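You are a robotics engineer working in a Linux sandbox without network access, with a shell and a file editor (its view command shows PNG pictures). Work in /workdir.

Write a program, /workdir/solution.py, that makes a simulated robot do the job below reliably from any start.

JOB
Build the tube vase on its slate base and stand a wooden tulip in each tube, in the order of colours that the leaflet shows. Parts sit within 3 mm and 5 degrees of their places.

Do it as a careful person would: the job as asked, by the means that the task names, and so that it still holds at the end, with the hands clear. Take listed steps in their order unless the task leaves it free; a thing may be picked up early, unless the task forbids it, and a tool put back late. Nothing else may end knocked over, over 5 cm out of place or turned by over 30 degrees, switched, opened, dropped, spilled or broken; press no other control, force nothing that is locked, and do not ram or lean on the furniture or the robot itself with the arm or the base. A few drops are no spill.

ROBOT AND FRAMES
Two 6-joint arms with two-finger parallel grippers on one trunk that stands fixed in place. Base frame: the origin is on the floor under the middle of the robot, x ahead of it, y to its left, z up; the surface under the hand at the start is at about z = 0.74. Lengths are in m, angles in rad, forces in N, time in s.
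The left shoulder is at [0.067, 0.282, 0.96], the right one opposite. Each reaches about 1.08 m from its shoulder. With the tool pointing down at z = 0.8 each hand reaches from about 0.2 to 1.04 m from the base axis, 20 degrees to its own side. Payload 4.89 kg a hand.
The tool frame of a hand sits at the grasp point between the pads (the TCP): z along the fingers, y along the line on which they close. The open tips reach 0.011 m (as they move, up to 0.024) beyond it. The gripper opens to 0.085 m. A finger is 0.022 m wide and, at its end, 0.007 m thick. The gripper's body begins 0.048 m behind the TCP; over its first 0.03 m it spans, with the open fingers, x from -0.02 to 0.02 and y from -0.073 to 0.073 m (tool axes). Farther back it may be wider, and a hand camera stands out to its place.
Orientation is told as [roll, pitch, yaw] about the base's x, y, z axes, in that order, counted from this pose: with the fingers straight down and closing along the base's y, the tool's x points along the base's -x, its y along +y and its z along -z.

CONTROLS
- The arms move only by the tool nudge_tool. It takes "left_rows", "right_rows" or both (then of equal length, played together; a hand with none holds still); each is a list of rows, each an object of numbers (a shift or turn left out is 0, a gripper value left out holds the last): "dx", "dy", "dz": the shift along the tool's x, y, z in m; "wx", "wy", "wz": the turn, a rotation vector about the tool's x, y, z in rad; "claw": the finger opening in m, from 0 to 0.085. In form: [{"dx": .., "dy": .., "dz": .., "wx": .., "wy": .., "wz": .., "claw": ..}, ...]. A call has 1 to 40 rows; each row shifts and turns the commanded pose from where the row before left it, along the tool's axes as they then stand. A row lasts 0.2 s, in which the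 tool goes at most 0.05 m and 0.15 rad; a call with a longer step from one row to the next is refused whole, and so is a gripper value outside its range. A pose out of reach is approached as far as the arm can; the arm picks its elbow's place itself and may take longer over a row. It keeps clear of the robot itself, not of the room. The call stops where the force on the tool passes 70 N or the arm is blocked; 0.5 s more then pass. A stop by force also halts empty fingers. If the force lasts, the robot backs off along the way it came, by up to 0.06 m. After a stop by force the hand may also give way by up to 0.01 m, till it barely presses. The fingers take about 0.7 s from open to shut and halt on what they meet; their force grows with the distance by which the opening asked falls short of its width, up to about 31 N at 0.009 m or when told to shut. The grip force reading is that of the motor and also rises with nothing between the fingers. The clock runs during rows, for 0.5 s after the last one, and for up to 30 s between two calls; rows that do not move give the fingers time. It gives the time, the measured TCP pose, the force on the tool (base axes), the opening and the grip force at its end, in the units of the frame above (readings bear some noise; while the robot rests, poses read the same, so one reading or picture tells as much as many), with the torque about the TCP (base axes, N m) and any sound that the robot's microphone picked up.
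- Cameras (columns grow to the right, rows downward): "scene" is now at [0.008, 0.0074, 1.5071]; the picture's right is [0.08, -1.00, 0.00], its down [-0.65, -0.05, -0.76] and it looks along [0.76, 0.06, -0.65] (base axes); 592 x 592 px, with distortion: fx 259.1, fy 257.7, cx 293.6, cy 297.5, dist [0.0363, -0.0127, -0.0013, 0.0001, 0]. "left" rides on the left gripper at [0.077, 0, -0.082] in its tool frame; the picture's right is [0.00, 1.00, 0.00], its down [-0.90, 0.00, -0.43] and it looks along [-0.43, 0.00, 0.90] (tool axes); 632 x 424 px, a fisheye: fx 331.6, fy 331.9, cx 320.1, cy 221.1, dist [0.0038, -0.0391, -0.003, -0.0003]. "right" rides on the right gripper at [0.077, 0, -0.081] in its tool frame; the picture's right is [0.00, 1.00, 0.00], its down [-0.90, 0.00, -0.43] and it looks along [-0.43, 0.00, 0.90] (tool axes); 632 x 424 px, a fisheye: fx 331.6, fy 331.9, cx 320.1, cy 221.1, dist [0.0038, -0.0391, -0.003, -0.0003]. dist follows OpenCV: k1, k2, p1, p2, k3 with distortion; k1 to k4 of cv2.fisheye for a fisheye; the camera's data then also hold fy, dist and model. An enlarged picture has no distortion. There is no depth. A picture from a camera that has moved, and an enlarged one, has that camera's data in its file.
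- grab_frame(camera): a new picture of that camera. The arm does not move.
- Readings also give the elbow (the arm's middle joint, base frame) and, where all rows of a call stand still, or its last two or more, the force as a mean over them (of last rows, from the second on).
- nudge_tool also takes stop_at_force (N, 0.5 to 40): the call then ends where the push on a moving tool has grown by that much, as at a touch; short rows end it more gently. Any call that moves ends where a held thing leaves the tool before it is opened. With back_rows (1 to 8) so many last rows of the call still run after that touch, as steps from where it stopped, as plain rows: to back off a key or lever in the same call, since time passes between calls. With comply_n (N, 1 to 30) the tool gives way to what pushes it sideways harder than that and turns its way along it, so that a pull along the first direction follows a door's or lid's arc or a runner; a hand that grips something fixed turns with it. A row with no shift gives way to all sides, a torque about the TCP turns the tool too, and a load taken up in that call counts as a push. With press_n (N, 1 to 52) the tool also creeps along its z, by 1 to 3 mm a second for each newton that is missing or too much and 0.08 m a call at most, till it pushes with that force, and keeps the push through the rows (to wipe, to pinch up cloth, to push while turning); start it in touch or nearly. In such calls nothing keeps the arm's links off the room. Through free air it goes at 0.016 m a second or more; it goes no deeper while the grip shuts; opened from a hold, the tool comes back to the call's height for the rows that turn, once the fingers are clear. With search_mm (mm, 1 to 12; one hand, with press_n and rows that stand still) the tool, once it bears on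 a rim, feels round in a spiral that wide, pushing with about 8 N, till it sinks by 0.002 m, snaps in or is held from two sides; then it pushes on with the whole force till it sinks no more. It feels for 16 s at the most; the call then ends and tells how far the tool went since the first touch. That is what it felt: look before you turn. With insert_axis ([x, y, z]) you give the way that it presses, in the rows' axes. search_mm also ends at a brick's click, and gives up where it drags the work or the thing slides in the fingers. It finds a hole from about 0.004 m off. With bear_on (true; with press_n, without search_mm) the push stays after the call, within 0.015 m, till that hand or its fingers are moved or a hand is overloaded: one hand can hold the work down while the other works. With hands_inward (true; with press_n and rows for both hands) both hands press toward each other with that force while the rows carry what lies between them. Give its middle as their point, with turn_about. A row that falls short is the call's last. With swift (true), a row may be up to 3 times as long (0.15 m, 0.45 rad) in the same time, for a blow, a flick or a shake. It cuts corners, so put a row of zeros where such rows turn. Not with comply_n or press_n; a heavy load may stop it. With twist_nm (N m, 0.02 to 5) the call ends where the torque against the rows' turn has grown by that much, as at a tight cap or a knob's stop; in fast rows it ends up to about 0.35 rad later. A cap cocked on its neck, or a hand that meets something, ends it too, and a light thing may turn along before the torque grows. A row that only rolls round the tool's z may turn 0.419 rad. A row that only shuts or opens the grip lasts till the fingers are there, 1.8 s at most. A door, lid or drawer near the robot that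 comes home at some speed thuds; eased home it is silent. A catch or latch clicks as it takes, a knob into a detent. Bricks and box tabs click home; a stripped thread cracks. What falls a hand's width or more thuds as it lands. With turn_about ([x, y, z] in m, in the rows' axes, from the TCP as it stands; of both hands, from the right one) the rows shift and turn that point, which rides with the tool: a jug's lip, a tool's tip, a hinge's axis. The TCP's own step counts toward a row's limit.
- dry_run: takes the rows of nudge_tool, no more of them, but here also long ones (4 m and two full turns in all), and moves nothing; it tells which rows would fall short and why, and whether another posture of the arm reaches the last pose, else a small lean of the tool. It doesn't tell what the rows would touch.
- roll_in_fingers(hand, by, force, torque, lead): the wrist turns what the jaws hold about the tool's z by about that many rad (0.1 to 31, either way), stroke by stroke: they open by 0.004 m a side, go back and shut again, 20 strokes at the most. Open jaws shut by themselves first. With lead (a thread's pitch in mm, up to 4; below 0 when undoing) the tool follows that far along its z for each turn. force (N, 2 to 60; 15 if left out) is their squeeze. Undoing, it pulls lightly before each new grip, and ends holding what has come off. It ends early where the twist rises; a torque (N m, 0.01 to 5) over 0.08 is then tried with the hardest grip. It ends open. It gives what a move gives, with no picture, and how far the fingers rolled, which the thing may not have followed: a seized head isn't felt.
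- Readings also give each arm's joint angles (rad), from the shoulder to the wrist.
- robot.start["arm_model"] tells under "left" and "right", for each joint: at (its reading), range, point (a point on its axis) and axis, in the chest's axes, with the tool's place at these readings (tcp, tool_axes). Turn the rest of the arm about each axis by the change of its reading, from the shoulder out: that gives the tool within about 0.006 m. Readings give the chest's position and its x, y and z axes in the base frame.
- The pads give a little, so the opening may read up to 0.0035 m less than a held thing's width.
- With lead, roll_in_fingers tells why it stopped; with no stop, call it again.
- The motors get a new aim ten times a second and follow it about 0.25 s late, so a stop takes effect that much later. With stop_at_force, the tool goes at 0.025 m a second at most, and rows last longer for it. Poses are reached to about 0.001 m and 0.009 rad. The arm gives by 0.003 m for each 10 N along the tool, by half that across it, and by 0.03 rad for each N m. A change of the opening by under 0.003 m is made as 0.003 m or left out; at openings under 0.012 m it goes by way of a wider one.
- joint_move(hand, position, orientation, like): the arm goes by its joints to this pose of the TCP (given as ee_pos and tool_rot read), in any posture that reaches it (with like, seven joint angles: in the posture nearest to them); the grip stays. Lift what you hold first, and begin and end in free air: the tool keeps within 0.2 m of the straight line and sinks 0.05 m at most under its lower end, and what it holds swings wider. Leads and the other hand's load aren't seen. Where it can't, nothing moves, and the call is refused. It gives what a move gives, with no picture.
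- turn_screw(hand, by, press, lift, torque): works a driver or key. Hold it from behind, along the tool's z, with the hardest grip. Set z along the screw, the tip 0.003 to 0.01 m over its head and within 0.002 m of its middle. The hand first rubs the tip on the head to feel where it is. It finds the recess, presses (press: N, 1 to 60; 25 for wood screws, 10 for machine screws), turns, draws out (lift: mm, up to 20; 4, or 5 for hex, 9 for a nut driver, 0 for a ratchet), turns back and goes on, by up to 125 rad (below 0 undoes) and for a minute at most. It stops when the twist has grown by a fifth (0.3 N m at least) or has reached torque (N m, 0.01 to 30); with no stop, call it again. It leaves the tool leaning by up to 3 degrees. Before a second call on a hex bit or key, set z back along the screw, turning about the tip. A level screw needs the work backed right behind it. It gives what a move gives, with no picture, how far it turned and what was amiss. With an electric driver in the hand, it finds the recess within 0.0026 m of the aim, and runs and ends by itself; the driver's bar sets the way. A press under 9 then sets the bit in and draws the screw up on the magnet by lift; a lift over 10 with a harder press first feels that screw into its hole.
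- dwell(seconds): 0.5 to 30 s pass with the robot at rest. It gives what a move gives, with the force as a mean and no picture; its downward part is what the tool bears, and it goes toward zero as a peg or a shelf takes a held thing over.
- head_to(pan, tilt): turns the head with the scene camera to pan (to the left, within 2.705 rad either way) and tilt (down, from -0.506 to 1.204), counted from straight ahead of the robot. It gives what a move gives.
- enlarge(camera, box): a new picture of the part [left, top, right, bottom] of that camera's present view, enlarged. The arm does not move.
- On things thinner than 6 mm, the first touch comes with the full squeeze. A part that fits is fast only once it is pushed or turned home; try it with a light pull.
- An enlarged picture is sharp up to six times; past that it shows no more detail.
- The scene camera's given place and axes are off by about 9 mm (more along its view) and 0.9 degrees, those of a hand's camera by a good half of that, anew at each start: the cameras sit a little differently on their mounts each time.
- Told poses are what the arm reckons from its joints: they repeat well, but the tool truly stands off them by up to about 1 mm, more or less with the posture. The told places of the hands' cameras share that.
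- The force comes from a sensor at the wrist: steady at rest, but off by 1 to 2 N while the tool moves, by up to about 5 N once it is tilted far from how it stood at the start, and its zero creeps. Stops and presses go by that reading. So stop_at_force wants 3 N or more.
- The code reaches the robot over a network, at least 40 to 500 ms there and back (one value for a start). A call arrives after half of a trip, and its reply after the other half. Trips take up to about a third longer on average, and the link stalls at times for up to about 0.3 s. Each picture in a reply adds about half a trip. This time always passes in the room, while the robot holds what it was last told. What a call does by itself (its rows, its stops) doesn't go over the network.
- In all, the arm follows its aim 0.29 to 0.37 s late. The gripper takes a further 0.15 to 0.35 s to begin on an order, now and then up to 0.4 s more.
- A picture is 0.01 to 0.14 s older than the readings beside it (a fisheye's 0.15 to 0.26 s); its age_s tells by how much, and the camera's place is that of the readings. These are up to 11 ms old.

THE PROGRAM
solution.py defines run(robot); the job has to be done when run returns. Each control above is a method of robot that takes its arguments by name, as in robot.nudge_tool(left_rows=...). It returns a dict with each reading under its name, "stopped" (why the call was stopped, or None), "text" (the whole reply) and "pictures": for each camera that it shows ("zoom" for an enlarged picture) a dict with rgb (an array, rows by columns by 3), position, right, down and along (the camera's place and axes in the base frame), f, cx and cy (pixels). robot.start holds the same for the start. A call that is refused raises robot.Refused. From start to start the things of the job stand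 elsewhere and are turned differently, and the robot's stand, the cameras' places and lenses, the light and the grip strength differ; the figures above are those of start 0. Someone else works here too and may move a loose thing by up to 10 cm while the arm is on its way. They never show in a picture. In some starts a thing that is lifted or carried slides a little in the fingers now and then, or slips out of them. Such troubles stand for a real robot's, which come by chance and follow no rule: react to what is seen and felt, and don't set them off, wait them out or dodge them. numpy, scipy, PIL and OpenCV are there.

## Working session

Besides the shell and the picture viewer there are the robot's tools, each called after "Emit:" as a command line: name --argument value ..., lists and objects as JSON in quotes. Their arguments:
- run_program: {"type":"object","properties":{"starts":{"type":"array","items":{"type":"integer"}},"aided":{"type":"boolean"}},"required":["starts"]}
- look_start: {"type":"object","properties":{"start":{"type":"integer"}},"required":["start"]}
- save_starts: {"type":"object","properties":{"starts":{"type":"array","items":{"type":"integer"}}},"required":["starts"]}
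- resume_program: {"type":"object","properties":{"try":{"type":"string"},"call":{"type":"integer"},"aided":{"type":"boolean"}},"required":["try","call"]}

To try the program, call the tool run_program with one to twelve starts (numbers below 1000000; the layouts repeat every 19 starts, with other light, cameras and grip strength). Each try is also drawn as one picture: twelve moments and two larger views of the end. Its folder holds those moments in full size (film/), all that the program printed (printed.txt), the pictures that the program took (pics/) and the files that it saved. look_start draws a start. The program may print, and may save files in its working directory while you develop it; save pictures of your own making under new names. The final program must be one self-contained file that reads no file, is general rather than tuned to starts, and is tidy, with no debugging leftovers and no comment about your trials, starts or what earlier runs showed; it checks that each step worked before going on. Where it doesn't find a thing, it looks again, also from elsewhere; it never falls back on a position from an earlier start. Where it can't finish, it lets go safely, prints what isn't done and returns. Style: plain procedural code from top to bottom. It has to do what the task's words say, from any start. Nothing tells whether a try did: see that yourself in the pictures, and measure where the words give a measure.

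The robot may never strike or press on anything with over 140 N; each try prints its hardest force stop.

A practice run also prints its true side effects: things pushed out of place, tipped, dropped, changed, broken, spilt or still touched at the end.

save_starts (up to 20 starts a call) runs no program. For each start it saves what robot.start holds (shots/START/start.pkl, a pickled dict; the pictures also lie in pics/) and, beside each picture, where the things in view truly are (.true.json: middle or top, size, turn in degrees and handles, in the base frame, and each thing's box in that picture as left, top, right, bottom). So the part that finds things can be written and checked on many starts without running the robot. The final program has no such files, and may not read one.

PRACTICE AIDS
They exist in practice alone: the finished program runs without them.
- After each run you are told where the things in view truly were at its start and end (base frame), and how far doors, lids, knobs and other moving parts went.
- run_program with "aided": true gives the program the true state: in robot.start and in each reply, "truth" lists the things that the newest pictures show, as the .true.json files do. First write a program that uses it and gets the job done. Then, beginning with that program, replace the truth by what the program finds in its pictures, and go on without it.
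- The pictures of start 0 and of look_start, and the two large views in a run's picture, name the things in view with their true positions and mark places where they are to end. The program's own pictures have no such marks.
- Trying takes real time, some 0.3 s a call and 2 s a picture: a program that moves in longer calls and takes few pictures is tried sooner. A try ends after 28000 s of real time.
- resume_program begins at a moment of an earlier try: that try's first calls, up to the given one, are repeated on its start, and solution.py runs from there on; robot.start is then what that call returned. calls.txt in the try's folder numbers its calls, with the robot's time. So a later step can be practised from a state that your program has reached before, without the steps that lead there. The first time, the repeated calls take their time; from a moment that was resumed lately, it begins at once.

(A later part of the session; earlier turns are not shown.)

```bash
cd /workdir && cat src/30_vision.py
```

```text
# ---------------------------------------------------------------------------------------------
# Pictures
# ---------------------------------------------------------------------------------------------

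def told_pose(picture):
    pose = shift(*picture["position"])
    u, _, v = np.linalg.svd(np.array([picture["right"], picture["down"], picture["along"]]).T)
    pose[:3, :3] = u @ v
    return pose


def camera_pose(picture):
    """Where the camera truly was: its told pose, corrected for how it sits on its mount."""
    return picture["told"] @ state["correction"][picture["camera"]]


def to_pixels(picture, points):
    local = apply(inverse(camera_pose(picture)), points)
    return local[..., :2] / np.maximum(local[..., 2:], 1e-3) * picture["f"] + (picture["cx"], picture["cy"])


def in_view(picture, pixels, border=3):
    return ((pixels > border) & (pixels < np.array(picture["rgb"].shape[1::-1]) - 1 - border)).all(axis=-1)


def sample(image, pixels):
    """The image's values at any array of pixel places; zero outside it."""
    flat = pixels.reshape(-1, 2).astype(np.float32)
    grid = np.pad(flat, ((0, -len(flat) % 1024), (0, 0))).reshape(-1, 1024, 2)
    values = cv2.remap(image, grid, None, cv2.INTER_LINEAR).reshape(-1, *image.shape[2:])
    return values[:len(flat)].reshape(pixels.shape[:-1] + image.shape[2:])


def photograph(camera, points):
    """An enlarged picture that takes in these points."""
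    lens = state["lens"][camera]
    pose = told_pose(lens) if camera == "scene" else tool_pose(camera) @ state["mount"][camera]
    local = apply(inverse(pose @ state["correction"][camera]), points)
    radius = np.hypot(local[:, 0], local[:, 1]) + 1e-9
    off_axis = np.arctan2(radius, local[:, 2])
    spread = np.tan(np.minimum(off_axis, 1.2)) if camera == "scene" else off_axis
    pixels = local[:, :2] * (spread / radius)[:, None] * lens["f"] + (lens["cx"], lens["cy"])
    size = np.array(lens["rgb"].shape[1::-1])
    low = np.clip(pixels.min(axis=0), 0, size - 40)
    high = np.clip(pixels.max(axis=0), low + 40, size)
    picture = state["robot"].enlarge(camera=camera, box=[int(v) for v in (*low, *high)])["pictures"]["zoom"]
    picture.update(camera=camera, told=told_pose(picture), cover=covering_boxes(camera))
    picture["image"] = cv2.GaussianBlur(picture["rgb"].astype(np.float32), (0, 0), 0.7)
    return picture


def around(middle, radius):
    """Six points at this distance round a place."""
    return np.asarray(middle) + radius * np.vstack([np.eye(3), -np.eye(3)])


def corners_of(kind, pose, margin=0.0):
    boxes = SHAPES[kind]["boxes"]
    halves = boxes[:, 3:6] + boxes[:, 6:] * (1, 1, 0) + margin
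    signs = np.array(list(itertools.product((-1, 1), repeat=3)))
    return apply(pose, (boxes[:, None, :3] + halves[:, None] * signs).reshape(-1, 3))


def placed_boxes(kind, pose):
    """A thing's bulk as a list of (pose, half sizes, rounding)."""
    return [(pose @ shift(*box[:3]), box[3:6], box[6]) for box in SHAPES[kind]["boxes"]]


def covering_boxes(camera, hands=HANDS):
    """The grippers and arms as they now stand, for what they hide from this camera."""
    boxes = []
    for hand in hands:
        tool, gap = tool_pose(hand), finger_gap(hand)
        tips = finger_reach(gap)
        for side in (-1, 1):
            boxes.append((tool @ shift(0, side * (gap / 2 + 0.004), tips - 0.019), np.array([0.012, 0.0055, 0.021]), 0))
            boxes.append((tool @ shift(0, side * (gap / 2 + 0.016), tips - 0.05), np.array([0.015, 0.018, 0.016]), 0))
        boxes.append((tool @ shift(z=-0.075), np.array([0.02, 0.045 + gap / 3, 0.026]), 0))
        if hand != camera:
            boxes.append((tool @ shift(z=-0.16), np.array([0.0, 0.0, 0.075]), 0.05))
            boxes.append((tool @ shift(0.07, 0, -0.097), np.array([0.035, 0.018, 0.022]), 0))
            boxes += [(shift(*ball[:3]), np.full(3, 0.048), 0) for ball in arm_balls(hand, tool[None])[0][0]]
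    return boxes


def hidden(eye, points, boxes):
    """Which of the points lie behind one of the boxes, seen from the eye."""
    result = np.zeros(len(points), bool)
    for pose, half, rounding in boxes:
        back = inverse(pose)
        half = half + np.array([0.7, 0.7, 0.0]) * rounding - 0.0004
        start = apply(back, eye)
        rays = apply(back, points) - start + 1e-9
        first, second = (-half - start) / rays, (half - start) / rays
        enter, leave = np.minimum(first, second).max(axis=1), np.maximum(first, second).min(axis=1)
        result |= (enter < leave) & (enter < 1) & (leave > 0)
    return result


def edges_facing(kind, eye):
    """The edge points of a shape that can be seen from an eye in its own frame."""
    shape = SHAPES[kind]
    edges = shape["edges"]
    for (*ends, spacing), side in itertools.product(shape.get("profile", ()), (-1, 1)):
        (radius, z), (widening, rise) = ends[0], np.subtract(ends[1], ends[0])
        grazing = (radius + (eye[2] - z) * widening / rise) / np.hypot(eye[0], eye[1])
        if abs(grazing) < 1:
            bearing = np.arctan2(eye[1], eye[0]) + side * np.arccos(grazing)
            flank = [(radius * np.cos(bearing), radius * np.sin(bearing), z) for radius, z in ends]
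            edges = np.vstack([edges, line(*flank, spacing, 0.0006)])
    if "profile" in shape or shape.get("clear"):
        return edges
    return edges[~hidden(eye, edges[:, :3], placed_boxes(kind, np.eye(4)))]


def visible_edges(picture, kind, pose, cover=()):
    """Points and directions, in the base frame, of a thing's edges that this picture should show."""
    eye = camera_pose(picture)[:3, 3]
    edges = edges_facing(kind, apply(inverse(pose), eye))
    points, directions = apply(pose, edges[:, :3]), edges[:, 3:] @ pose[:3, :3].T
    keep = in_view(picture, to_pixels(picture, points)) & ~hidden(eye, points, picture["cover"] + list(cover))
    return points[keep], directions[keep]


# ---------------------------------------------------------------------------------------------
# Matching a shape to pictures
# ---------------------------------------------------------------------------------------------

def edge_field(image, blur, weight=1.0):
    """The direction of the edges as (cos, sin) of twice their angle; faint edges count almost as strong ones."""
    lifted = np.sqrt(image + 6.0)
    dx = cv2.Sobel(lifted, cv2.CV_32F, 1, 0) / 8
    dy = cv2.Sobel(lifted, cv2.CV_32F, 0, 1) / 8
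    xx, yy, xy = (dx * dx).sum(axis=2), (dy * dy).sum(axis=2), (dx * dy).sum(axis=2)
    strength = xx + yy
    field = np.dstack([yy - xx, -2 * xy]) * (weight / (strength + max(0.004, 6 * np.median(strength))))[..., None]
    return cv2.GaussianBlur(field, (0, 0), blur) - cv2.GaussianBlur(field, (0, 0), 2.5 * blur + 2)


def agreement(picture, points, directions, moves, tolerance):
    """For each move of these edge points, and for each point, how well it then lies on an edge of the picture."""
    distance = np.median(apply(inverse(camera_pose(picture)), points)[:, 2])
    blur = round(max(0.8, tolerance * picture["f"] / distance) * 2) / 2
    if ("field", blur) not in picture:
        picture["field", blur] = edge_field(picture["image"], blur, picture.get("weight", 1.0))
    to_camera = (inverse(camera_pose(picture)) @ moves).astype(np.float32)
    axes = to_camera[:, :3, :3].transpose(0, 2, 1)
    local, along = points.astype(np.float32) @ axes + to_camera[:, None, :3, 3], directions.astype(np.float32) @ axes
    flat = local[..., :2] / np.maximum(local[..., 2:], 1e-3)
    x, y = np.moveaxis(along[..., :2] - flat * along[..., 2:], -1, 0)
    field = sample(picture["field", blur], flat * picture["f"] + (picture["cx"], picture["cy"]))
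    return (field[..., 0] * (x * x - y * y) + field[..., 1] * 2 * x * y) / (x * x + y * y + 1e-9)


def likeness(picture, kind, guess, poses, tolerance, cover=()):
    """For each of many poses near a guess, how well the shape's edges lie on the picture's."""
    points, directions = visible_edges(picture, kind, guess, cover)
    if len(points) < 20:
        return np.zeros(len(poses))
    pick = slice(None, None, 1 + len(points) // 220)
    return np.concatenate([agreement(picture, points[pick], directions[pick], batch @ inverse(guess), tolerance).mean(axis=1)
                           for batch in np.array_split(poses, 1 + len(poses) // 2000)])


def poses_round(kind, pose, pivot, ranges, tolerance):
    """A grid of poses round `pose`; `ranges` gives its reach along and about the pivot's axes."""
    lever = np.linalg.norm(corners_of(kind, inverse(pivot) @ pose), axis=1).max()
    steps = 1.6 * tolerance * np.array([1, 1, 1, 1 / lever, 1 / lever, 1 / lever])
    axes = [np.arange(-int(r / s), int(r / s) + 1) * s for r, s in zip(ranges, steps)]
    twists = np.stack(np.meshgrid(*axes, indexing="ij"), axis=-1).reshape(-1, 6)
    moves = np.tile(np.eye(4), (len(twists), 1, 1))
    moves[:, :3, 3], moves[:, :3, :3] = twists[:, :3], Rotation.from_rotvec(twists[:, 3:]).as_matrix()
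    return pivot @ moves @ inverse(pivot) @ pose


def search(pictures, kind, pose, pivot, ranges, tolerance, cover=()):
    """The pose of such a grid that suits the pictures best."""
    poses = poses_round(kind, pose, pivot, ranges, tolerance)
    return poses[np.argmax(sum(likeness(picture, kind, pose, poses, tolerance, cover) for picture in pictures))]


def edge_offsets(picture, kind, pose, reach, cover):
    """For each visible edge point: the point, the way across the edge, and how far the pictured edge lies that way."""
    points, directions = visible_edges(picture, kind, pose, cover)
    if len(points) < 10:
        return np.zeros((0, 3)), np.zeros((0, 3)), np.zeros(0), np.zeros(0)
    camera = camera_pose(picture)
    local, along = apply(inverse(camera), points), directions @ camera[:3, :3]
    flat = local[:, :2] / local[:, 2:]
    tangent = unit(along[:, :2] - flat * along[:, 2:])
    normal = tangent[:, ::-1] * (-1, 1)
    pixel_size = local[:, 2] / picture["f"]
    span = max(1.5, reach / np.median(pixel_size))
    across = np.arange(-np.ceil(span) - 1.5, np.ceil(span) + 1.6, 0.5)
    places = (flat * picture["f"] + (picture["cx"], picture["cy"]))[:, None] + across[:, None] * normal[:, None]
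    profile = np.sqrt(sum(sample(picture["image"], places + o * tangent[:, None]) for o in (-2, -1, 0, 1, 2)) / 5 + 6)
    slope = np.linalg.norm(profile[:, 2:] - profile[:, :-2], axis=2)
    before, here, after, across = slope[:, :-2], slope[:, 1:-1], slope[:, 2:], across[2:-2]
    merit = here * (here >= before) * (here > after) * np.exp(-0.5 * (across / span) ** 2)
    best = np.arange(len(points)), merit.argmax(axis=1)
    found = across[best[1]] + 0.25 * (before - after)[best] / np.minimum((before - 2 * here + after)[best], -1e-6)
    trust = (merit[best] > 0) * here[best] ** 2 / (here[best] ** 2 + 0.1 ** 2)
    ways = unit(np.c_[normal, -(normal * flat).sum(axis=1)])
    offsets = np.where(trust > 0, found, 0) * pixel_size * np.hypot(ways[:, 0], ways[:, 1])
    return points, ways @ camera[:3, :3].T, offsets, trust


def refine(pictures, kind, pose, pivot, slack, cover=(), reaches=(0.003, 0.002, 0.0013, 0.001, 0.001)):
    """Fits the pose to the edges; `slack` is how far it may stray along and about the pivot's axes.

    Gives the pose, the share of the edges that it explains, and the fit's information matrix.
    """
    back, total = inverse(pivot), np.zeros(6)
    stiffness = np.diag(1 / np.maximum(slack, 1e-6) ** 2)
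    share, information = 0.0, np.zeros((6, 6))
    for reach in reaches:
        parts = [edge_offsets(picture, kind, pose, reach, cover) for picture in pictures]
        points, ways, offsets, trust = (np.concatenate(part) for part in zip(*parts))
        if len(points) < 20:
            return pose, 0.0, information
        ways = ways @ pivot[:3, :3]
        jacobian = np.hstack([ways, np.cross(apply(back, points), ways)])
        change = np.zeros(6)
        for scale in (reach / 2, reach / 3, reach / 3):
            weights = trust / (1 + ((offsets - jacobian @ change) / scale) ** 2) / 0.001 ** 2
            information = jacobian.T @ (jacobian * weights[:, None])
            change = np.linalg.solve(information + stiffness, jacobian.T @ (weights * offsets) - stiffness @ total)
        total += change
        pose = pivot @ step_of(change) @ back @ pose
        share = np.mean(trust * (np.abs(offsets - jacobian @ change) < 0.0006))
    return pose, share, information


def top_view(picture, middle, height, radius, cell):
    """The level plane at this height, as seen from above, with x along the rows and y along the columns."""
    offsets = np.arange(-int(radius / cell), int(radius / cell) + 1) * cell
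    x, y = np.meshgrid(middle[0] + offsets, middle[1] + offsets, indexing="ij")
    points = np.dstack([x, y, np.full_like(x, height)])
    pixels = to_pixels(picture, points)
    fineness = cell * picture["f"] / np.linalg.norm(camera_pose(picture)[:3, 3] - (*middle[:2], height))
    image = cv2.GaussianBlur(picture["image"], (0, 0), max(0.3, 0.35 * fineness))
    return sample(image, pixels), in_view(picture, pixels), points


def scan(picture, kind, middle, radius, yaws, skip=()):
    """The likeliest pose of a flat part within `radius` of a place, at one of these yaws, but not on the `skip` boxes."""
    shape, cell = SHAPES[kind], 0.002
    edges = shape["edges"][np.abs(shape["edges"][:, 2] - shape["height"]) < 1e-6]
    image, inside, points = top_view(picture, middle, state["table"] + shape["height"], radius + 0.17, cell)
    field = edge_field(np.where(inside[..., None], image, picture["image"].mean(axis=(0, 1))), 0.9)
    eye = camera_pose(picture)[:3, 3]
    free = ~hidden(eye, 2 * points.reshape(-1, 3) - eye, skip).reshape(inside.shape)
    field *= cv2.erode((inside & free).astype(np.float32), np.ones((5, 5)))[..., None]
    size = (cv2.getOptimalDFTSize(len(field)),) * 2
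    spectra = [np.fft.rfft2(field[..., k], size) for k in range(2)]
    near = np.linalg.norm(points[..., :2] - middle[:2], axis=2) < radius
    best = (-1.0, None)
    for yaw in yaws:
        spin = turn(z=yaw)
        cells = tuple(np.round(apply(spin, edges[:, :3])[:, :2] / cell).astype(int).T)
        along = edges[:, 3:] @ spin[:3, :3].T
        total = 0
        for spectrum, values in zip(spectra, (along[:, 1] ** 2 - along[:, 0] ** 2, 2 * along[:, 0] * along[:, 1])):
            pattern = np.zeros(size, np.float32)
            np.add.at(pattern, cells, values / len(edges))
            total = total + spectrum * np.conj(np.fft.rfft2(pattern))
        scores = np.fft.irfft2(total, size)[:len(field), :len(field)] * near
        at = np.unravel_index(scores.argmax(), scores.shape)
        if scores[at] > best[0]:
            best = (scores[at], shift(*points[at][:2], state["table"]) @ spin)
    return best[1]
```

```bash
cd /workdir && cat src/40_motion.py src/50_survey.py
```

```text
# ---------------------------------------------------------------------------------------------
# The arms: reach and clearance
# ---------------------------------------------------------------------------------------------

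UPPER_ARM, FOREARM, WRIST_OFFSET, WRIST_LINK, TOOL_LENGTH = 0.425, 0.392, 0.1333, 0.1, 0.242
MAX_SPAN = 0.807        # from the shoulder to the forearm's end, with the elbow still a little bent


def tool_pose(hand):
    pose = shift(*state["readings"][hand + "_ee_pos"])
    pose[:3, :3] = Rotation.from_euler("xyz", state["readings"][hand + "_tool_rot"]).as_matrix()
    return pose @ DOWN


def finger_gap(hand):
    return state["readings"][hand + "_finger_gap"]


def finger_reach(gap):
    """How far the tips stand out beyond the tool's point; they swing forward as they close."""
    return np.sqrt(0.0575 ** 2 - (gap / 2 - 0.0057) ** 2) - 0.033


def pinch_of(hand):
    """The middle of where the pads bear on a part, in the tool's frame."""
    return shift(z=finger_reach(finger_gap(hand)) - 0.01)


def gripper_balls(gap):
    """The gripper and its camera as balls (x, y, z, radius) in the tool's frame, with some room added."""
    half, tips = gap / 2, finger_reach(gap)
    balls = [(0, 0, z, 0.048) for z in (-0.105, -0.14, -0.175, -0.21)] + [(0.083, 0, -0.093, 0.033), (0.055, 0, -0.11, 0.024)]
    for x, y in itertools.product((-1, 1), repeat=2):
        balls += [(x * 0.007, y * (half + 0.004), tips - z, 0.0048) for z in (0.004, 0.012, 0.02, 0.028, 0.035)]
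        balls += [(x * 0.005, y * (half + 0.011), tips - 0.04, 0.014), (x * 0.005, y * (half + 0.021), tips - 0.054, 0.015),
                  (x * 0.008, y * (half / 2 + 0.008), -0.06, 0.016), (x * 0.005, y * (0.05 + half / 4), -0.066, 0.019),
                  (x * 0.005, y * (0.046 + half / 4), -0.088, 0.021)]
    return np.array(balls)


def part_balls(kind):
    """A part's bulk as balls in its own frame."""
    balls = []
    for *middle, a, b, c, rounding in SHAPES[kind]["boxes"]:
        half = np.array([a + rounding, b + rounding, c])
        radius = half.min()
        axes = [np.linspace(radius - h, h - radius, 1 + int(np.ceil((h - radius) / 0.011 - 1e-6))) for h in half]
        balls += [(*(np.array(middle) + at), radius + 0.001) for at in itertools.product(*axes)]
    return np.array(balls)


def arm_balls(hand, poses):
    """For each tool pose, the arm as balls, and the strain of that posture: 0 is easy, 1 is at a limit."""
    shoulder, fingers = state["shoulder"][hand], poses[:, :3, 2]
    wrist = poses[:, :3, 3] - TOOL_LENGTH * fingers
    x, y, _ = (wrist - shoulder).T
    pan = np.arctan2(y, x) + SIDE[hand] * np.arcsin(np.minimum(1, WRIST_OFFSET / np.hypot(x, y)))
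    across = np.c_[-np.sin(pan), np.cos(pan), np.zeros(len(pan))]
    link = unit(np.cross(fingers, across))
    bend = wrist - WRIST_LINK * link
    end = bend + SIDE[hand] * WRIST_OFFSET * across
    span = np.linalg.norm(end - shoulder, axis=1, keepdims=True)
    toward = (end - shoulder) / span
    part = np.minimum((span ** 2 + UPPER_ARM ** 2 - FOREARM ** 2) / (2 * span), UPPER_ARM)
    elbow = shoulder + part * toward + np.sqrt(UPPER_ARM ** 2 - part ** 2) * np.cross(toward, across)
    roll = np.arccos(np.clip(-(poses[:, :3, 0] * link).sum(axis=1), -1, 1))
    strain = np.max([(span[:, 0] - 0.76) / (MAX_SPAN - 0.76), (0.36 - span[:, 0]) / 0.08, (roll - 2.0) / 0.7,
                     (np.abs((fingers * across).sum(axis=1)) - 0.7) / 0.2, (-link[:, 2] - 0.6) / 0.25, np.zeros(len(pan))], axis=0)
    centres = [wrist, wrist - 0.015 * fingers, (wrist + bend) / 2, bend - 0.015 * link, (bend + end) / 2, end + SIDE[hand] * 0.008 * across]
    centres += [end + k * (elbow - end) for k in (0.15, 0.3, 0.45, 0.6, 0.8, 1.0)]
    return np.concatenate([np.stack(centres, axis=1), np.full((len(pan), len(centres), 1), 0.062)], axis=2), strain


def obstacles(ignore=(), arm=None, later=()):
    """The room, the things on the table and perhaps an arm (as it is, and with its tool at `later` poses), as boxes."""
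    table = state["table"] + state["keep over"]
    boxes = [(shift(1.1, -0.5, table - 0.2), np.array([0.65, 1.5, 0.2]), 0),
             (shift(0.5, state["left bound"] + 0.2, 1.0), np.array([1.5, 0.2, 1.0]), 0), *state["backdrop"]]
    for name, thing in state["things"].items():
        if name not in ignore and thing["pose"] is not None:
            sway = 0.005 if thing["kind"] == "tulip" and name in state["places"] else 0.0
            boxes += [(pose, half, rounding + sway * rounding / 0.016) for pose, half, rounding in placed_boxes(thing["kind"], thing["pose"])]
    for tool in [tool_pose(arm), *later] if arm else ():
        boxes += [(tool @ shift(0.015, 0, -0.1), np.array([0.115, 0.1, 0.15]), 0)]
        boxes += [(shift(*ball[:3]), np.array([0, 0, 0.08]), 0.085) for ball in arm_balls(arm, tool[None])[0][0]]
    return [np.array(column) for column in zip(*boxes)]


def gaps_to(centres, radii, boxes):
    """The gaps between balls and boxes, with the boxes along the first axis."""
    poses, halves, roundings = boxes
    outside = np.maximum(np.abs((centres.reshape(-1, 3) - poses[:, None, :3, 3]) @ poses[:, :3, :3]) - halves[:, None], 0)
    level = np.maximum(np.hypot(outside[..., 0], outside[..., 1]) - roundings[:, None], 0)
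    return np.hypot(level, outside[..., 2]).reshape(len(poses), *centres.shape[:-1]) - radii


def crowding(hand, poses, balls, boxes, room=0.015):
    """A cost for passing through these tool poses: infinite if one is out of reach or touches something."""
    poses = np.asarray(poses)
    arm, strain = arm_balls(hand, poses)
    if strain.max() > 1:
        return np.inf
    carried = balls[:, :3] @ poses[:, :3, :3].transpose(0, 2, 1) + poses[:, None, :3, 3]
    cost = strain.max() ** 2
    for centres, radii, space in ((carried, balls[:, 3], room), (arm[..., :3], arm[0, :, 3], 0.03)):
        middles = centres.mean(axis=1)
        spread = (np.linalg.norm(centres - middles[:, None], axis=2) + radii).max()
        near = gaps_to(middles, spread, boxes).min(axis=1) < space
        gaps = gaps_to(centres, radii, [column[near] for column in boxes]).min(axis=2)
        if (gaps < 0).any():
            return np.inf
        tight = np.maximum(0, 1 - gaps / space) ** 2
        cost += (tight.max(axis=1) + tight.mean(axis=1)).sum() / 2
    return cost


# ---------------------------------------------------------------------------------------------
# The arms: moves
# ---------------------------------------------------------------------------------------------

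def lean_and_spin(pose):
    fingers = pose[:3, 2]
    lean = unit(np.array([fingers[1], -fingers[0], 0.0])) * np.arccos(np.clip(-fingers[2], -1, 1))
    return lean, yaw_of(turn(*-lean) @ pose @ DOWN)


def between(start, goal, shares):
    """Poses along the straight way; the spin never goes round by the back, where the wrist has its stop."""
    shares = np.asarray(shares, float)[:, None]
    (lean_0, spin_0), (lean_1, spin_1) = lean_and_spin(start), lean_and_spin(goal)
    leans = Rotation.from_rotvec(lean_0 + shares * (lean_1 - lean_0))
    spins = Rotation.from_rotvec((spin_0 + shares * (spin_1 - spin_0)) * np.array([0, 0, 1]))
    poses = np.tile(np.eye(4), (len(shares), 1, 1))
    poses[:, :3, :3] = (leans * spins).as_matrix() @ DOWN[:3, :3]
    poses[:, :3, 3] = start[:3, 3] + shares * (goal[:3, 3] - start[:3, 3])
    return poses


def angle_between(start, goal):
    (lean_0, spin_0), (lean_1, spin_1) = lean_and_spin(start), lean_and_spin(goal)
    lean, spin = np.linalg.norm(lean_1 - lean_0), abs(spin_1 - spin_0)
    return np.sqrt(lean ** 2 + spin ** 2 + 1.5 * lean * spin)


def way_through(stops, spacing=0.015):
    """Closely spaced poses on the way through these stops."""
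    counts = [2 + int(max(apart(a, b), 0.15 * angle_between(a, b)) / spacing) for a, b in zip(stops, stops[1:])]
    return np.concatenate([between(a, b, np.linspace(0, 1, n)) for a, b, n in zip(stops, stops[1:], counts)])


def play(hand, poses, rest=1, gap=None, **options):
    """Sends the tool through these poses, a row for each. Gives True if no stop ended the move."""
    rows = []
    for before, after in zip([state["aim"][hand], *poses], poses):
        rows.append(dict(zip(("dx", "dy", "dz", "wx", "wy", "wz"), map(float, twist_of(inverse(before) @ after)))))
    rows += [{"dx": 0.0} for _ in range(rest)]
    if gap is not None:
        rows[0]["claw"] = float(gap)
    for first in range(0, len(rows), 40):
        state["readings"] = state["robot"].nudge_tool(**{hand + "_rows": rows[first:first + 40]}, **options)
        if state["readings"]["stopped"]:
            state["aim"][hand] = tool_pose(hand)
            return False
    if len(poses):
        state["aim"][hand] = poses[-1]
    return True


def miss_of(hand, goal):
    miss = twist_of(inverse(goal) @ tool_pose(hand))
    return np.linalg.norm(miss[:3]), np.linalg.norm(miss[3:])


def move(hand, stops, gap=None, pace=1.0):
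    """Moves through free air by straight lines, easing in and out of each stop."""
    poses = []
    for start, goal in zip([state["aim"][hand], *stops], stops):
        count = 1 + int(1.6 * max(apart(start, goal) / 0.048, angle_between(start, goal) / 0.14) / pace)
        times = np.arange(1, count + 1) / count
        poses += list(between(start, goal, times - 0.6 * np.sin(2 * np.pi * times) / (2 * np.pi)))
    if not play(hand, poses, gap=gap):
        raise Trouble(f"the {hand} hand was stopped: {state['readings']['stopped']}")
    distance, angle = miss_of(hand, stops[-1])
    if distance > 0.003 or angle > 0.02:
        state["aim"][hand] = tool_pose(hand)
        log('astray', distance, angle)
    if distance > 0.015 or angle > 0.08:
        raise Trouble(f"the {hand} hand fell short of where it was sent")


def settle(hand, goal):
    """Moves a short way, and works off what the readings show to be left."""
    for attempt in range(4):
        move(hand, [goal], pace=0.6)
        distance, angle = miss_of(hand, goal)
        if distance < 0.0004 and angle < 0.003:
            return
        if attempt < 3:
            state["aim"][hand] = tool_pose(hand)


def feel(hand, poses, force):
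    """Creeps through these poses. Gives True if it got to the last without being pushed back by this force."""
    return play(hand, poses, rest=0, stop_at_force=force)


def set_fingers(hand, gap):
    play(hand, [], rest=3, gap=gap)


def carried_balls(hand, gap=None):
    """The gripper's balls together with those of what it holds, which may have slid down in the fingers."""
    balls = gripper_balls(max(finger_gap(hand), gap or 0.0))
    if state["held"][hand]:
        name, hold = state["held"][hand]
        load = part_balls(state["things"][name]["kind"])
        balls = np.vstack([balls, *(np.c_[apply(hold @ shift(z=slide), load[:, :3]), load[:, 3]] for slide in (0.0, -0.02))])
    return balls


def route(hand, goal, gap=None):
    """The stops of the best free way to the goal: straight, or up, over and down. None if there is none."""
    start, balls, boxes = state["aim"][hand], carried_balls(hand, gap), obstacles(arm=OTHER[hand])
    ways = [[goal]]
    top = max(start[2, 3], goal[2, 3])
    for rise, pull_start, pull_goal in itertools.product((0.0, 0.04, 0.09, 0.15, 0.21), (0.0, 0.06, 0.14), (0.0, 0.06, 0.14)):
        vias = []
        for pose, pull in ((start, pull_start), (goal, pull_goal)):
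            inward = pull * unit(state["shoulder"][hand][:2] - pose[:2, 3])
            vias.append(shift(*inward, top + rise - pose[2, 3]) @ pose)
        ways.append([via for via, end in zip(vias, (start, goal)) if apart(via, end) > 0.001] + [goal])
    best, least = None, np.inf
    lengths = [sum(apart(a, b) + 0.03 for a, b in zip([start, *way], way)) for way in ways]
    for index in np.argsort(lengths):
        if 2 * lengths[index] >= least:
            break
        poses = way_through([start, *ways[index]], 0.02)
        away = np.linalg.norm(poses[:, :3, 3] - start[:3, 3], axis=1) > 0.012
        away[-1] = True
        cost = 2 * lengths[index] + crowding(hand, poses[away], balls, boxes, room=0.03)
        if cost < least:
            best, least = ways[index], cost
    return best


def travel(hand, goal, gap=None):
    stops = route(hand, goal, gap)
    if stops is None:
        raise Trouble(f"the {hand} hand has no free way to {np.round(goal[:3, 3], 3)}")
    move(hand, stops, gap, 0.8 if state["held"][hand] else 1.0)


def lookout(hand):
    """The pose in which a hand overlooks the table and hides none of it from the scene camera."""
    place, heading, lean = {"left": ((0.38, -0.13, 0.5), -0.3, 0.3), "right": ((0.36, -0.08, 0.36), 0.7, 0.55)}[hand]
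    return shift(*np.add((*state["shoulder"][hand][:2], state["table"]), place)) @ leaning(heading, lean, heading)


def park(hand):
    """Takes the hand back to its lookout, after the other hand if that is in the way."""
    if apart(lookout(hand), state["aim"][hand]) > 0.01:
        for mover in (hand,) if route(hand, lookout(hand), 0.085) else (OTHER[hand], hand):
            travel(mover, lookout(mover), None if state["held"][mover] else 0.085)


def looking(hand, target, distance, axes, aside=0.0):
    """The tool's pose, with these axes, in which the hand's camera sees a place from this far, ahead or aside."""
    seen = state["mount"][hand][:3, 3] + distance * unit(np.array([-0.2, aside, 1.0]))
    return shift(*target - axes[:3, :3] @ seen) @ axes


def view(hand, target, distance, heading=0.0, lean=0.0, spin=0.0):
    """Brings the hand's camera to look at a place, leaning further outward where the reach asks for it."""
    outward = unit(np.asarray(target[:2]) - state["shoulder"][hand][:2])
    for extra, farther in itertools.product((0.0, 0.15, 0.3, 0.45, 0.6, 0.8), (0.0, 0.05)):
        x, y = lean * np.array([np.cos(heading), np.sin(heading)]) + extra * outward
        pose = looking(hand, target, distance + farther, leaning(np.arctan2(y, x), np.hypot(x, y), spin))
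        if crowding(hand, [pose], gripper_balls(0.085), obstacles(arm=OTHER[hand])) < 0.9:
            stops = route(hand, pose, 0.085)
            if stops is not None:
                move(hand, stops, 0.085)
                return True
    return False


# ---------------------------------------------------------------------------------------------
# Finding the flat parts and calibrating the cameras on them
# ---------------------------------------------------------------------------------------------

FLAT = ("wide rail", "narrow rail", "slate", "block")
ON_TABLE = np.array([0.02, 0.02, 0.0003, 0.001, 0.001, 0.1])


def pose_of(name):
    return state["things"][name]["pose"]


def kind_of(name):
    return state["things"][name]["kind"]


def note(name, kind, pose):
    state["things"][name] = {"kind": kind, "pose": pose}


def lose(name, kind, pose):
    """Notes that a thing has to be sought, and where it was last."""
    note(name, kind, None)
    state["last seen"][name] = pose


def boxes_of(names):
    return [box for name in names if pose_of(name) is not None
            for box in placed_boxes(kind_of(name), pose_of(name))]


def all_but(*names):
    """The boxes of all other things that one cannot see through."""
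    return boxes_of(name for name, thing in state["things"].items()
                    if name not in names and not SHAPES[thing["kind"]].get("clear") and thing["kind"] != "rest")


def begin(robot):
    start = robot.start
    state.clear()
    state.update({"robot": robot, "readings": start, "table": 0.74, "things": {}, "keep over": 0.16, "far bound": 0.0,
                  "held": {hand: None for hand in HANDS}, "backdrop": [], "places": {}, "last seen": {},
                  "taken from": {}, "tried": [], "colours": {}, "lens": dict(start["pictures"]),
                  "correction": {camera: np.eye(4) for camera in CAMERAS}})
    state["aim"] = {hand: tool_pose(hand) for hand in HANDS}
    state["mount"] = {hand: inverse(tool_pose(hand)) @ told_pose(start["pictures"][hand]) for hand in HANDS}
    state["shoulder"] = {hand: np.add(start["chest position"], start["arm_model"][hand]["point"][0]) for hand in HANDS}
    arm = arm_balls("left", tool_pose("left")[None])[0][0]
    state["left bound"] = max(state["shoulder"]["left"][1] + 0.13, (arm[:, 1] + arm[:, 3]).max() + 0.01)


def turn_head(pan, tilt):
    state["robot"].head_to(pan=pan, tilt=tilt)
    state["lens"]["scene"] = state["robot"].grab_frame(camera="scene")["pictures"]["scene"]


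def fit_alone(picture, kind, guess, cover):
    """Fits a flat part to one picture whose camera is not calibrated yet, and so may be nearer or farther."""
    toward = unit(camera_pose(picture)[:3, 3] - guess[:3, 3])
    trials = [shift(*step * toward) @ guess for step in np.arange(-0.032, 0.033, 0.008)]
    trials = [search([picture], kind, trial, trial, (0.008, 0.008, 0, 0, 0, 0.035), 0.0015, cover) for trial in trials]
    pose = trials[np.argmax(likeness(picture, kind, guess, np.array(trials), 0.0015, cover))]
    return refine([picture], kind, pose, pose, np.array([0.02, 0.02, 0.02, 0.015, 0.02, 0.1]), cover)


def find_flat_parts():
    """A first, rough look for the slate, the rails and the block, by the scene camera and else by a hand's."""
    looks = [("scene", 0.0, 0.45), ("scene", -0.2, 0.35), ("scene", 0.15, 0.35), ("right", -0.15, 0.35), ("left", 0.1, 0.35)]
    for camera, aside, width in looks:
        place = np.array([0.75, aside - 0.05, state["table"]])
        if camera != "scene":
            view(camera, place, 0.45, lean=0.3)
        picture = photograph(camera, patch(place, width * 0.7, width, 0.0))
        if camera != "scene":
            park(camera)
        while missing := [kind for kind in FLAT if kind not in state["things"]]:
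            poses = [scan(picture, kind, place, 0.42, np.radians(np.arange(-90, 270 if kind == "block" else 90, 2)), all_but()) for kind in missing]
            shares = [fit_alone(picture, kind, pose, all_but())[1] for kind, pose in zip(missing, poses)]
            log('flat', missing, shares)
            best = np.argmax(shares)
            if shares[best] < 0.42:
                break
            note(missing[best], missing[best], poses[best])
        else:
            return
    raise Trouble("not found: " + ", ".join(missing))


def sightings_in(picture, rough):
    """The flat parts as this one picture shows them: name, pose before the camera, and weights for its error."""
    found = []
    for name in FLAT:
        pose = pose_of(name)
        if in_view(picture, to_pixels(picture, corners_of(name, pose))).mean() < 0.7:
            continue
        if rough:
            guess = scan(picture, name, pose[:3, 3], 0.07, yaw_of(pose) + np.radians(np.arange(-6, 7, 2)))
            pose, share, information = fit_alone(picture, name, guess, ())
        else:
            pose, share, information = refine([picture], name, pose, pose, np.array([3, 3, 3, 2, 4, 10]) / 1000, all_but(name))
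        if share > 0.45:
            error = inverse(information + np.eye(6)) + np.diag([0.0004] * 3 + [0.0015] * 3) ** 2
            found.append((picture, name, inverse(camera_pose(picture)) @ pose, np.linalg.cholesky(inverse(error)).T))
    return found


def calibrate(sightings):
    """Solves for how each camera sits on its mount, for the table's height and for the flat parts' poses."""
    cameras = list(state["correction"])

    def unpack(values):
        corrections = {camera: step_of(values[6 * i:6 * i + 6]) for i, camera in enumerate(cameras)}
        poses = {name: shift(x, y, values[18]) @ turn(z=yaw) for name, (x, y, yaw) in zip(FLAT, values[19:].reshape(-1, 3))}
        return corrections, poses

    def misfits(values):
        corrections, poses = unpack(values)
        errors = [weights @ twist_of(inverse(picture["told"] @ corrections[picture["camera"]] @ seen) @ poses[name])
                  for picture, name, seen, weights in sightings]
        usual = np.r_[[0.015] * 3, [0.025] * 3, ([0.008] * 3 + [0.015] * 3) * 2]
        return np.r_[np.ravel(errors), values[:18] / usual, (values[18] - 0.74) / 0.002]

    values = np.concatenate([twist_of(state["correction"][camera]) for camera in cameras] + [[state["table"]]]
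                            + [[*pose_of(name)[:2, 3], yaw_of(pose_of(name))] for name in FLAT])
    for loss in ("soft_l1", "cauchy"):
        values = least_squares(misfits, values, loss=loss, f_scale=2.0, x_scale=0.001).x
    state["correction"], poses = unpack(values)
    state["table"] = values[18]
    for name in FLAT:
        note(name, name, poses[name])
    return np.abs(misfits(values)[:6 * len(sightings)]).reshape(-1, 6).max(axis=1) < 6


def calibration_views(hand):
    """Pictures of the rails and the slate with the wrist turned and leant in different ways."""
    pictures, inward = [], -SIDE[hand] * np.pi / 2
    for distance, heading, lean, spin in ((0.34, 0.0, 0.1, 0.0), (0.3, 0.0, 0.0, inward), (0.36, inward, 0.5, inward),
                                          (0.36, inward, 0.45, -inward), (0.3, 0.0, 0.0, -inward), (0.38, 0.0, 0.6, 0.0)):
        middle = np.mean([pose_of(name)[:3, 3] for name in ("slate", "narrow rail")], axis=0)
        if view(hand, middle, distance, heading, lean, spin):
            near = [name for name in FLAT[:3] if np.linalg.norm(pose_of(name)[:3, 3] - middle) < 0.2]
            pictures.append(photograph(hand, np.vstack([corners_of(name, pose_of(name), 0.015) for name in near])))
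    return pictures
```

```bash
cd /workdir && cat src/55_finders.py src/57_seek.py
```

```text
# ---------------------------------------------------------------------------------------------
# Finding the tubes, the uprights, the tulips and the order of the colours
# ---------------------------------------------------------------------------------------------

STANDING = np.array([0.01, 0.01, 0.0004, 0.002, 0.002, 0.1])
LYING = np.array([0.002, 0.01, 0.001, 0.0, 0.003, 0.1])


def patch(middle, depth, width, height):
    """The corners of a box that stands on `middle` and reaches this far ahead, aside and up."""
    return np.array([np.add(middle, (x, y, z)) for x in (-depth, depth) for y in (-width, width) for z in (0, height)])


def glassiness(picture, poses, known):
    """For tubes in these poses: how much greener they are than their ground, and how much of them is in view."""
    tint = np.log((picture["image"][..., 1] + 12) / (picture["image"][..., 0] + 12))
    free = np.ones_like(tint)
    for pose in known:
        outline = to_pixels(picture, apply(pose, SHAPES["tube"]["edges"][:, :3] * (1.15, 1.15, 1)))
        cv2.fillConvexPoly(free, cv2.convexHull(np.clip(outline, -9999, 9999).astype(np.int32)), 0)
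    axis = poses[:, None, :3, 3] + np.linspace(0.008, TUBE_LENGTH - 0.008, 10)[:, None] * poses[:, None, :3, 2]
    aside = np.cross(unit(axis - camera_pose(picture)[:3, 3]), poses[:, None, :3, 2])
    values = [sample(tint, to_pixels(picture, axis + offset * unit(aside))) for offset in (-0.018, -0.006, 0.006, 0.018)]
    contrast = np.minimum(values[1] - values[0], values[2] - values[3]) + 0.5 * (values[1] + values[2] - values[0] - values[3])
    pixels = to_pixels(picture, axis)
    seen = in_view(picture, pixels, 20) * sample(free, pixels) * np.minimum(1, (aside ** 2).sum(axis=2) / 0.35)
    return (np.clip(contrast / 0.2, -0.5, 1) * (np.abs(contrast) < 1) * seen).mean(axis=1), seen.mean(axis=1)


def close_ups(kind, pose, cameras, margin=0.015):
    return [photograph(camera, corners_of(kind, pose, margin)) for camera in cameras]


def find_tubes(pictures, middle, radius, count, known=()):
    """Up to `count` poses of tubes that stand on the table round a place, other than the known ones."""
    offsets = np.arange(-radius, radius, 0.004)
    feet = np.array([shift(middle[0] + x, middle[1] + y, state["table"]) for x in offsets for y in offsets])
    found, cover, cameras = [], all_but(), sorted({picture["camera"] for picture in pictures})
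    for _ in range(count + 4):
        scores, shares = np.sum([glassiness(picture, feet, [*known, *found]) for picture in pictures], axis=0)
        scores /= shares + 0.3
        guess, score = feet[scores.argmax()], scores.max()
        if score < 0.3 or len(found) == count:
            break
        closer = close_ups("tube", guess, cameras, 0.025)
        pose = search(closer, "tube", guess, guess, (0.016, 0.016, 0, 0, 0, 0), 0.001, cover)
        pose, share, _ = refine(closer, "tube", pose, pose, STANDING * (1, 1, 1, 1, 1, 0), cover)
        log('tube', pose[:2, 3], score, share)
        if share > 0.5 and all(apart(pose, other) > 0.024 for other in [*known, *found]):
            found.append(shift(*pose[:2, 3], state["table"]))
        feet = feet[(scores > min(0.1, np.median(scores))) & (np.linalg.norm(feet[:, :3, 3] - guess[:3, 3], axis=1) > 0.02)]
    return found


def find_upright(pictures, name, guess, reach):
    """The pose of a standing upright near the guess, or None."""
    cover = all_but(name)
    pose = search(pictures, "upright", guess, guess, (reach, reach, 0, 0, 0, 0.1), 0.001, cover)
    pose, share, _ = refine(pictures, "upright", pose, pose, np.array([0.01, 0.01, 0.001, 0.01, 0.005, 0.05]), cover)
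    log('upright', pose[:3, 3], twist_of(pose)[3:], share)
    return pose if share > 0.6 else None


def hue_of(colour):
    """A colour as a point in the colour wheel, with the camera's flattening of bright tones undone."""
    hue, saturation, _ = cv2.cvtColor(np.float32([[colour / (262 - colour)]]), cv2.COLOR_RGB2HSV)[0, 0]
    return saturation * np.array([np.cos(np.radians(hue)), np.sin(np.radians(hue))])


def flower_colour(pictures, pose):
    """The colour of a tulip's head where it is darkest, because sunlight washes the colours out."""
    points = apply(pose, np.vstack([ring(0, 0, z, radius)[:, :3] for z in np.arange(0.214, 0.234, 0.002) for radius in (0.006, 0.0115)]))
    colours = np.vstack([sample(picture["image"], to_pixels(picture, points)) for picture in pictures])
    return np.median(colours[np.argsort(colours.sum(axis=1))[:len(colours) // 4]], axis=0)


def lying(foot, heading):
    """The pose of a round part that lies level, with its x upward."""
    return shift(*foot) @ turn(z=heading) @ turn(y=np.pi / 2) @ turn(z=np.pi)


def greenness(image):
    red, green, blue = np.moveaxis(image + 8, -1, 0)
    return np.clip(np.log(green / np.maximum(red, blue)) / 0.25, 0, 1)


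def find_tulips(pictures, middle, radius, height):
    """The poses of the tulips that lie at this height round a place."""
    views = [top_view(picture, middle, height, radius, 0.002) for picture in pictures]
    green, points = np.mean([greenness(image) * inside for image, inside, _ in views], axis=0).astype(np.float32), views[0][2]
    centre, tracks = (len(green) - 1) / 2, []
    for heading in np.arange(-90, 90, 1.5):
        to_image = cv2.getRotationMatrix2D((centre, centre), heading, 1)
        ridge = cv2.blur(cv2.warpAffine(green, to_image, green.shape, flags=cv2.INTER_LINEAR | cv2.WARP_INVERSE_MAP), (3, 80))
        ridge -= np.maximum(np.roll(ridge, 6, axis=1), np.roll(ridge, -6, axis=1))
        tracks.append(cv2.warpAffine(ridge, to_image, green.shape))
    headings, scores = np.radians(np.argmax(tracks, axis=0) * 1.5 - 90), np.max(tracks, axis=0)
    found = []
    while scores.max() > 0.4:
        at = np.unravel_index(scores.argmax(), scores.shape)
        way = np.array([np.cos(headings[at]), np.sin(headings[at]), 0])
        scores[(np.abs((points - points[at]) @ np.cross((0, 0, 1), way)) < 0.02) & (np.abs((points - points[at]) @ way) < 0.2)] = 0
        track = points[at] + np.arange(-0.2, 0.2, 0.001)[:, None] * way
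        profile = sum(greenness(sample(picture["image"], to_pixels(picture, track))) for picture in pictures)
        pivot = shift(*track[np.convolve(profile, np.ones(200), "same").argmax()]) @ turn(z=headings[at])
        fits = [refine(pictures, "tulip", pivot @ lying((-0.1 * np.cos(flip), 0, 0), flip), pivot, LYING, reaches=(0.002, 0.0013, 0.001))
                for flip in (0, np.pi)]
        matches = [sum(likeness(picture, "tulip", fit[0], fit[0][None], 0.001)[0] for picture in pictures) for fit in fits]
        pose, share, _ = fits[np.argmax(matches)]
        log('tulip', apply(pose, (0, 0, 0.1245)), pose[:3, 2], [fit[1] for fit in fits], matches)
        if share > 0.35:
            found.append(pose)
    return found


def find_leaflet(picture, middle):
    guess = shift(*middle)
    pose = search([picture], "leaflet", guess, guess, (0.1, 0.14, 0, 0, 0, 0.14), 0.003)
    slack = np.array([0.02, 0.02, 0.002, 0.005, 0.02, 0.1])
    pose, share, _ = refine([picture], "leaflet", pose, pose, slack, reaches=(0.006, 0.003, 0.002, 0.001))
    log('leaflet', pose[:3, 3], twist_of(pose)[3:], share)
    return pose if share > 0.25 else None


def read_strip(camera, leaflet):
    """The colours of the five flowers in the leaflet's view from above, from left to right. None if unclear."""
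    picture = photograph(camera, apply(leaflet, around(on_leaflet(*STRIP), 0.075)))
    pose, share, _ = refine([picture], "leaflet", leaflet, leaflet, np.array([0.005, 0.005, 0.005, 0.003, 0.003, 0.003]))
    colours = []
    for place in range(-2, 3):
        spot = [on_leaflet(STRIP[0] + place * DOT_PITCH + a, STRIP[1] + b) for a, b in ring(0, 0, 0, 0.002, 12)[:, :2]]
        colours.append(np.median(sample(picture["image"], to_pixels(picture, apply(pose, spot))), axis=0))
    log('strip', share, np.round(colours))
    return colours if share > 0.6 else None
# ---------------------------------------------------------------------------------------------
# Seeking a part that has been moved or has fallen
# ---------------------------------------------------------------------------------------------

SLENDER = ("upright", "tube", "tulip")      # the parts that are long along their own z


# What pictures show at the least of a thing that is really there: the agreement of the edges at its low end,
# along its middle and at its high end, and its tint.
EVIDENCE = {"upright": (0.06, 0.13, 0.03, 0), "tube": (0.02, 0.05, 0.02, 0.1), "tulip": (-0.1, 0.07, 0.04, 0.42),
            "slate": (0.07, 0.07, 0.07, 0), "vase": (0.09, 0.08, 0.09, 0)}


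def long_axis(kind):
    return 2 if kind in SLENDER else 1


def tints_of(picture, kind, pose, cover):
    """How green a tube, or a tulip's stem, looks in this pose, at as many places as are in view."""
    if kind == "tube":
        score, share = glassiness(picture, pose[None], [])
        return [score[0] / max(share[0], 0.1)] * int(20 * share[0])
    stem = apply(pose, [(0, 0, z) for z in np.arange(0.003, HEAD[0][1], 0.003)])
    pixels = to_pixels(picture, stem)
    shown = in_view(picture, pixels) & ~hidden(camera_pose(picture)[:3, 3], stem, picture["cover"] + list(cover))
    return list(greenness(sample(picture["image"], pixels))[shown])


def is_there(pictures, kind, pose, cover):
    """True if the pictures show a thing in this pose. Its ends count for themselves, as the rest looks the same if it shifts."""
    ends, found = corners_of(kind, np.eye(4))[:, long_axis(kind)], [[], [], [], []]
    for picture in pictures:
        points, directions = visible_edges(picture, kind, pose, cover)
        if len(points) >= 10:
            sections = np.digitize((apply(inverse(pose), points)[:, long_axis(kind)] - ends.min()) / np.ptp(ends), (0.18, 0.8))
            for section, value in zip(sections, agreement(picture, points, directions, np.eye(4)[None], 0.001)[0]):
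                found[section].append(value)
        if kind in ("tube", "tulip"):
            found[3] += tints_of(picture, kind, pose, cover)
    margins = [np.mean(values) - least for values, least in zip(found, EVIDENCE.get(kind, (0.13,) * 4)) if len(values) >= 15]
    log('   there', kind, min(margins, default=-1), [round(np.mean(v), 2) if v else 0 for v in found], [len(v) for v in found])
    return len(margins) > 0 and min(margins) > 0


def middle_of(kind, pose):
    corners = corners_of(kind, np.eye(4))
    return apply(pose, (corners.min(axis=0) + corners.max(axis=0)) / 2)


def rests_of(kind, every=None):
    """The ways in which a part can rest on a level top, with its middle over the origin: all that look
    different, or else one for every so many degrees."""
    standing, fallen = np.eye(4), turn(x=np.pi / 2)
    ways = {"upright": ((standing, 180, 8), (fallen, 360, 5)), "tube": ((standing, 1, 1), (fallen, 180, 5)),
            "tulip": ((turn(x=1.515), 360, 3),)}.get(kind, ((standing, 180, 2.5),))
    return [turn(z=np.radians(yaw - 90)) @ shift(*-middle_of(kind, axes)[:2], -corners_of(kind, axes)[:, 2].min()) @ axes
            for axes, span, step in ways for yaw in (np.arange(0, 360, every) if every else np.arange(0, span, step))]


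def unexplained(picture):
    """A copy of the picture in which the edges of the known things do not count."""
    weight = np.ones(picture["image"].shape[:2], np.float32)
    for name in state["things"]:
        if pose_of(name) is not None and name != "rest":
            points, _ = visible_edges(picture, kind_of(name), pose_of(name), all_but(name))
            distances = np.linalg.norm(points - camera_pose(picture)[:3, 3], axis=1)
            for pixel, distance in zip(to_pixels(picture, points), distances):
                cv2.circle(weight, np.round(pixel).astype(int), int(np.ceil(0.0022 * picture["f"] / distance)), 0, -1)
    return {**{key: value for key, value in picture.items() if isinstance(key, str)}, "weight": weight}


def resemblance(picture, kind, guess, poses, tolerance, cover=()):
    """The likeness of the edges, and for a tube also that of its tint."""
    scores = likeness(picture, kind, guess, poses, tolerance, cover)
    if kind == "tube":
        scores += 0.25 * glassiness(picture, poses, [pose_of(name) for name in TUBES if pose_of(name) is not None])[0]
    return scores


def best_of(kind, scored, count):
    """The best few of these (score, pose) pairs that are not nearly the same."""
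    kept = []
    for _, pose in sorted(scored, key=lambda pair: -pair[0]):
        if all(np.linalg.norm(middle_of(kind, pose) - middle_of(kind, other)) > 0.015 or abs(pose[:3, 2] @ other[:3, 2]) < 0.95 for other in kept):
            kept.append(pose)
    return kept[:count]


def leads_in(picture, kind, place, radius):
    """The likeliest resting poses of a part round a place, going by this picture alone."""
    scored, bare = [], {**picture, "cover": []}
    for rest in rests_of(kind):
        guess = shift(*place) @ rest
        poses = poses_round(kind, guess, shift(*place), (radius, radius, 0, 0, 0, 0), 0.003)
        scores = resemblance(bare, kind, guess, poses, 0.003)
        scored.append((scores.max(), poses[scores.argmax()]))
    return best_of(kind, scored, 3)


def fit_freely(pictures, kind, pose):
    """Fits a pose that may be a little off in any way. Gives how like the part it looks, and the pose."""
    cover, pivot = all_but(), pose @ shift(*middle_of(kind, np.eye(4)))
    spin = 0.0 if "profile" in SHAPES[kind] else 1.0
    ranges = (0.003, 0.003, 0.005, 0.04, 0.04, 0.2 * spin) if kind in SLENDER else (0.003, 0.005, 0.003, 0.02, 0.1, 0.02)
    pose = search(pictures, kind, pose, pivot, ranges, 0.0015, cover)
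    pose, _, _ = refine(pictures, kind, pose, pivot, np.array([0.005, 0.005, 0.005, 0.05, 0.05, 0.1 * spin]), cover)
    return np.mean([resemblance(picture, kind, pose, pose[None], 0.001, cover)[0] for picture in pictures]), pose


def follow_lead(pictures, eye, kind, lead):
    """Settles a lead by all pictures: the part may lie higher, and lean, in ways that look the same from that eye."""
    ray = unit(eye - middle_of(kind, lead))
    lead, across = shift(*0.02 * ray) @ lead, unit(np.cross(ray, lead[:3, long_axis(kind)]))
    pivot = shift(*middle_of(kind, lead))
    pivot[:3, :3] = np.c_[np.cross(across, ray), across, ray]
    ranges = (0.011, 0.005, 0.045, 0.0 if "profile" in SHAPES[kind] else 0.2, 0.6 if kind in SLENDER else 0.25, 0.05)
    return fit_freely(pictures, kind, search(pictures, kind, lead, pivot, ranges, 0.003, all_but()))


def follow_drop(pictures, kind, last):
    """Looks for a part that has come nearly straight down from where it was last."""
    drop = max(0.0, corners_of(kind, last)[:, 2].min() - state["table"])
    guess = shift(z=-drop / 2) @ last
    ranges = (0.01, 0.01, drop / 2 + 0.005, 0.15, 0.15, 0.0)
    return fit_freely(pictures, kind, search(pictures, kind, guess, shift(*middle_of(kind, guess)), ranges, 0.003, all_but()))


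def free_hand_for(place):
    """The empty hand whose shoulder is nearer to a place."""
    return min(HANDS, key=lambda hand: (state["held"][hand] is not None, np.linalg.norm(state["shoulder"][hand] - place)))


def turned_over(kind, pose):
    middle = middle_of(kind, np.eye(4))
    return pose @ shift(*middle) @ turn(x=np.pi) @ shift(*-middle)


def examine(kind, pose, last):
    """Looks at a supposed part from near by and from several sides. Gives its pose, or None if it is not there."""
    middle, hand = middle_of(kind, pose), free_hand_for(pose[:3, 3])
    pictures = close_ups(kind, pose, ("scene", OTHER[hand]), 0.025)
    for lean in (0.1, 0.55):
        view(hand, middle, 0.28, -SIDE[hand] * np.pi / 2, lean)
        pictures += close_ups(kind, pose, [hand], 0.025)
    park(hand)
    score, pose = fit_freely([unexplained(picture) for picture in pictures], kind, pose)
    if kind == "tube" and pose[2, 2] < 0.7:
        ends = [fit_freely(pictures[2:], kind, end) for end in (pose, turned_over(kind, pose))]
        log('ends', [(end[0], apart(end[1], last)) for end in ends])
        pose = max(ends, key=lambda end: end[0] - 0.2 * apart(end[1], last))[1]
    pose, _, _ = refine(pictures, kind, pose, pose, np.array([0.001, 0.001, 0.001, 0.005, 0.005, 0.005]), all_but())
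    log('examined', kind, middle_of(kind, pose), pose[:3, 2], score, truth_error(kind, pose))
    return pose if score > 0.1 and is_there(pictures, kind, pose, all_but()) else None


def seek(kind, last):
    """The pose of a lost part, sought round where it was last and then farther off. None if it is nowhere."""
    for ahead, aside in ((0, 0), (0, 0), (-1, 0), (1, 0), (0, -1), (0, 1), (-1, -1), (-1, 1), (1, -1), (1, 1)):
        x, y, _ = middle_of(kind, last) + (0.2 * ahead, 0.26 * aside, 0)
        place = np.array([np.clip(x, 0.6, 1.0), np.clip(y, -0.55, 0.42), state["table"] + 0.01])
        hand, region = free_hand_for(place), patch(place, 0.2, 0.2, 0.1)
        pictures = [photograph(camera, region) for camera in ("scene", OTHER[hand])]
        view(hand, place, 0.42, lean=0.2)
        pictures = [unexplained(picture) for picture in (*pictures, photograph(hand, region))]
        park(hand)
        scored = [follow_drop(pictures, kind, last)]
        scored += [follow_lead(pictures, camera_pose(picture)[:3, 3], kind, lead)
                   for picture in pictures for lead in leads_in(picture, kind, place, 0.16)]
        log('leads', kind, [(round(score, 2), truth_error(kind, pose)) for score, pose in sorted(scored, key=lambda pair: -pair[0])])
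        for pose in best_of(kind, [pair for pair in scored if pair[0] > 0.12], 2):
            pose = examine(kind, pose, last)
            if pose is not None:
                return pose
    return None
```

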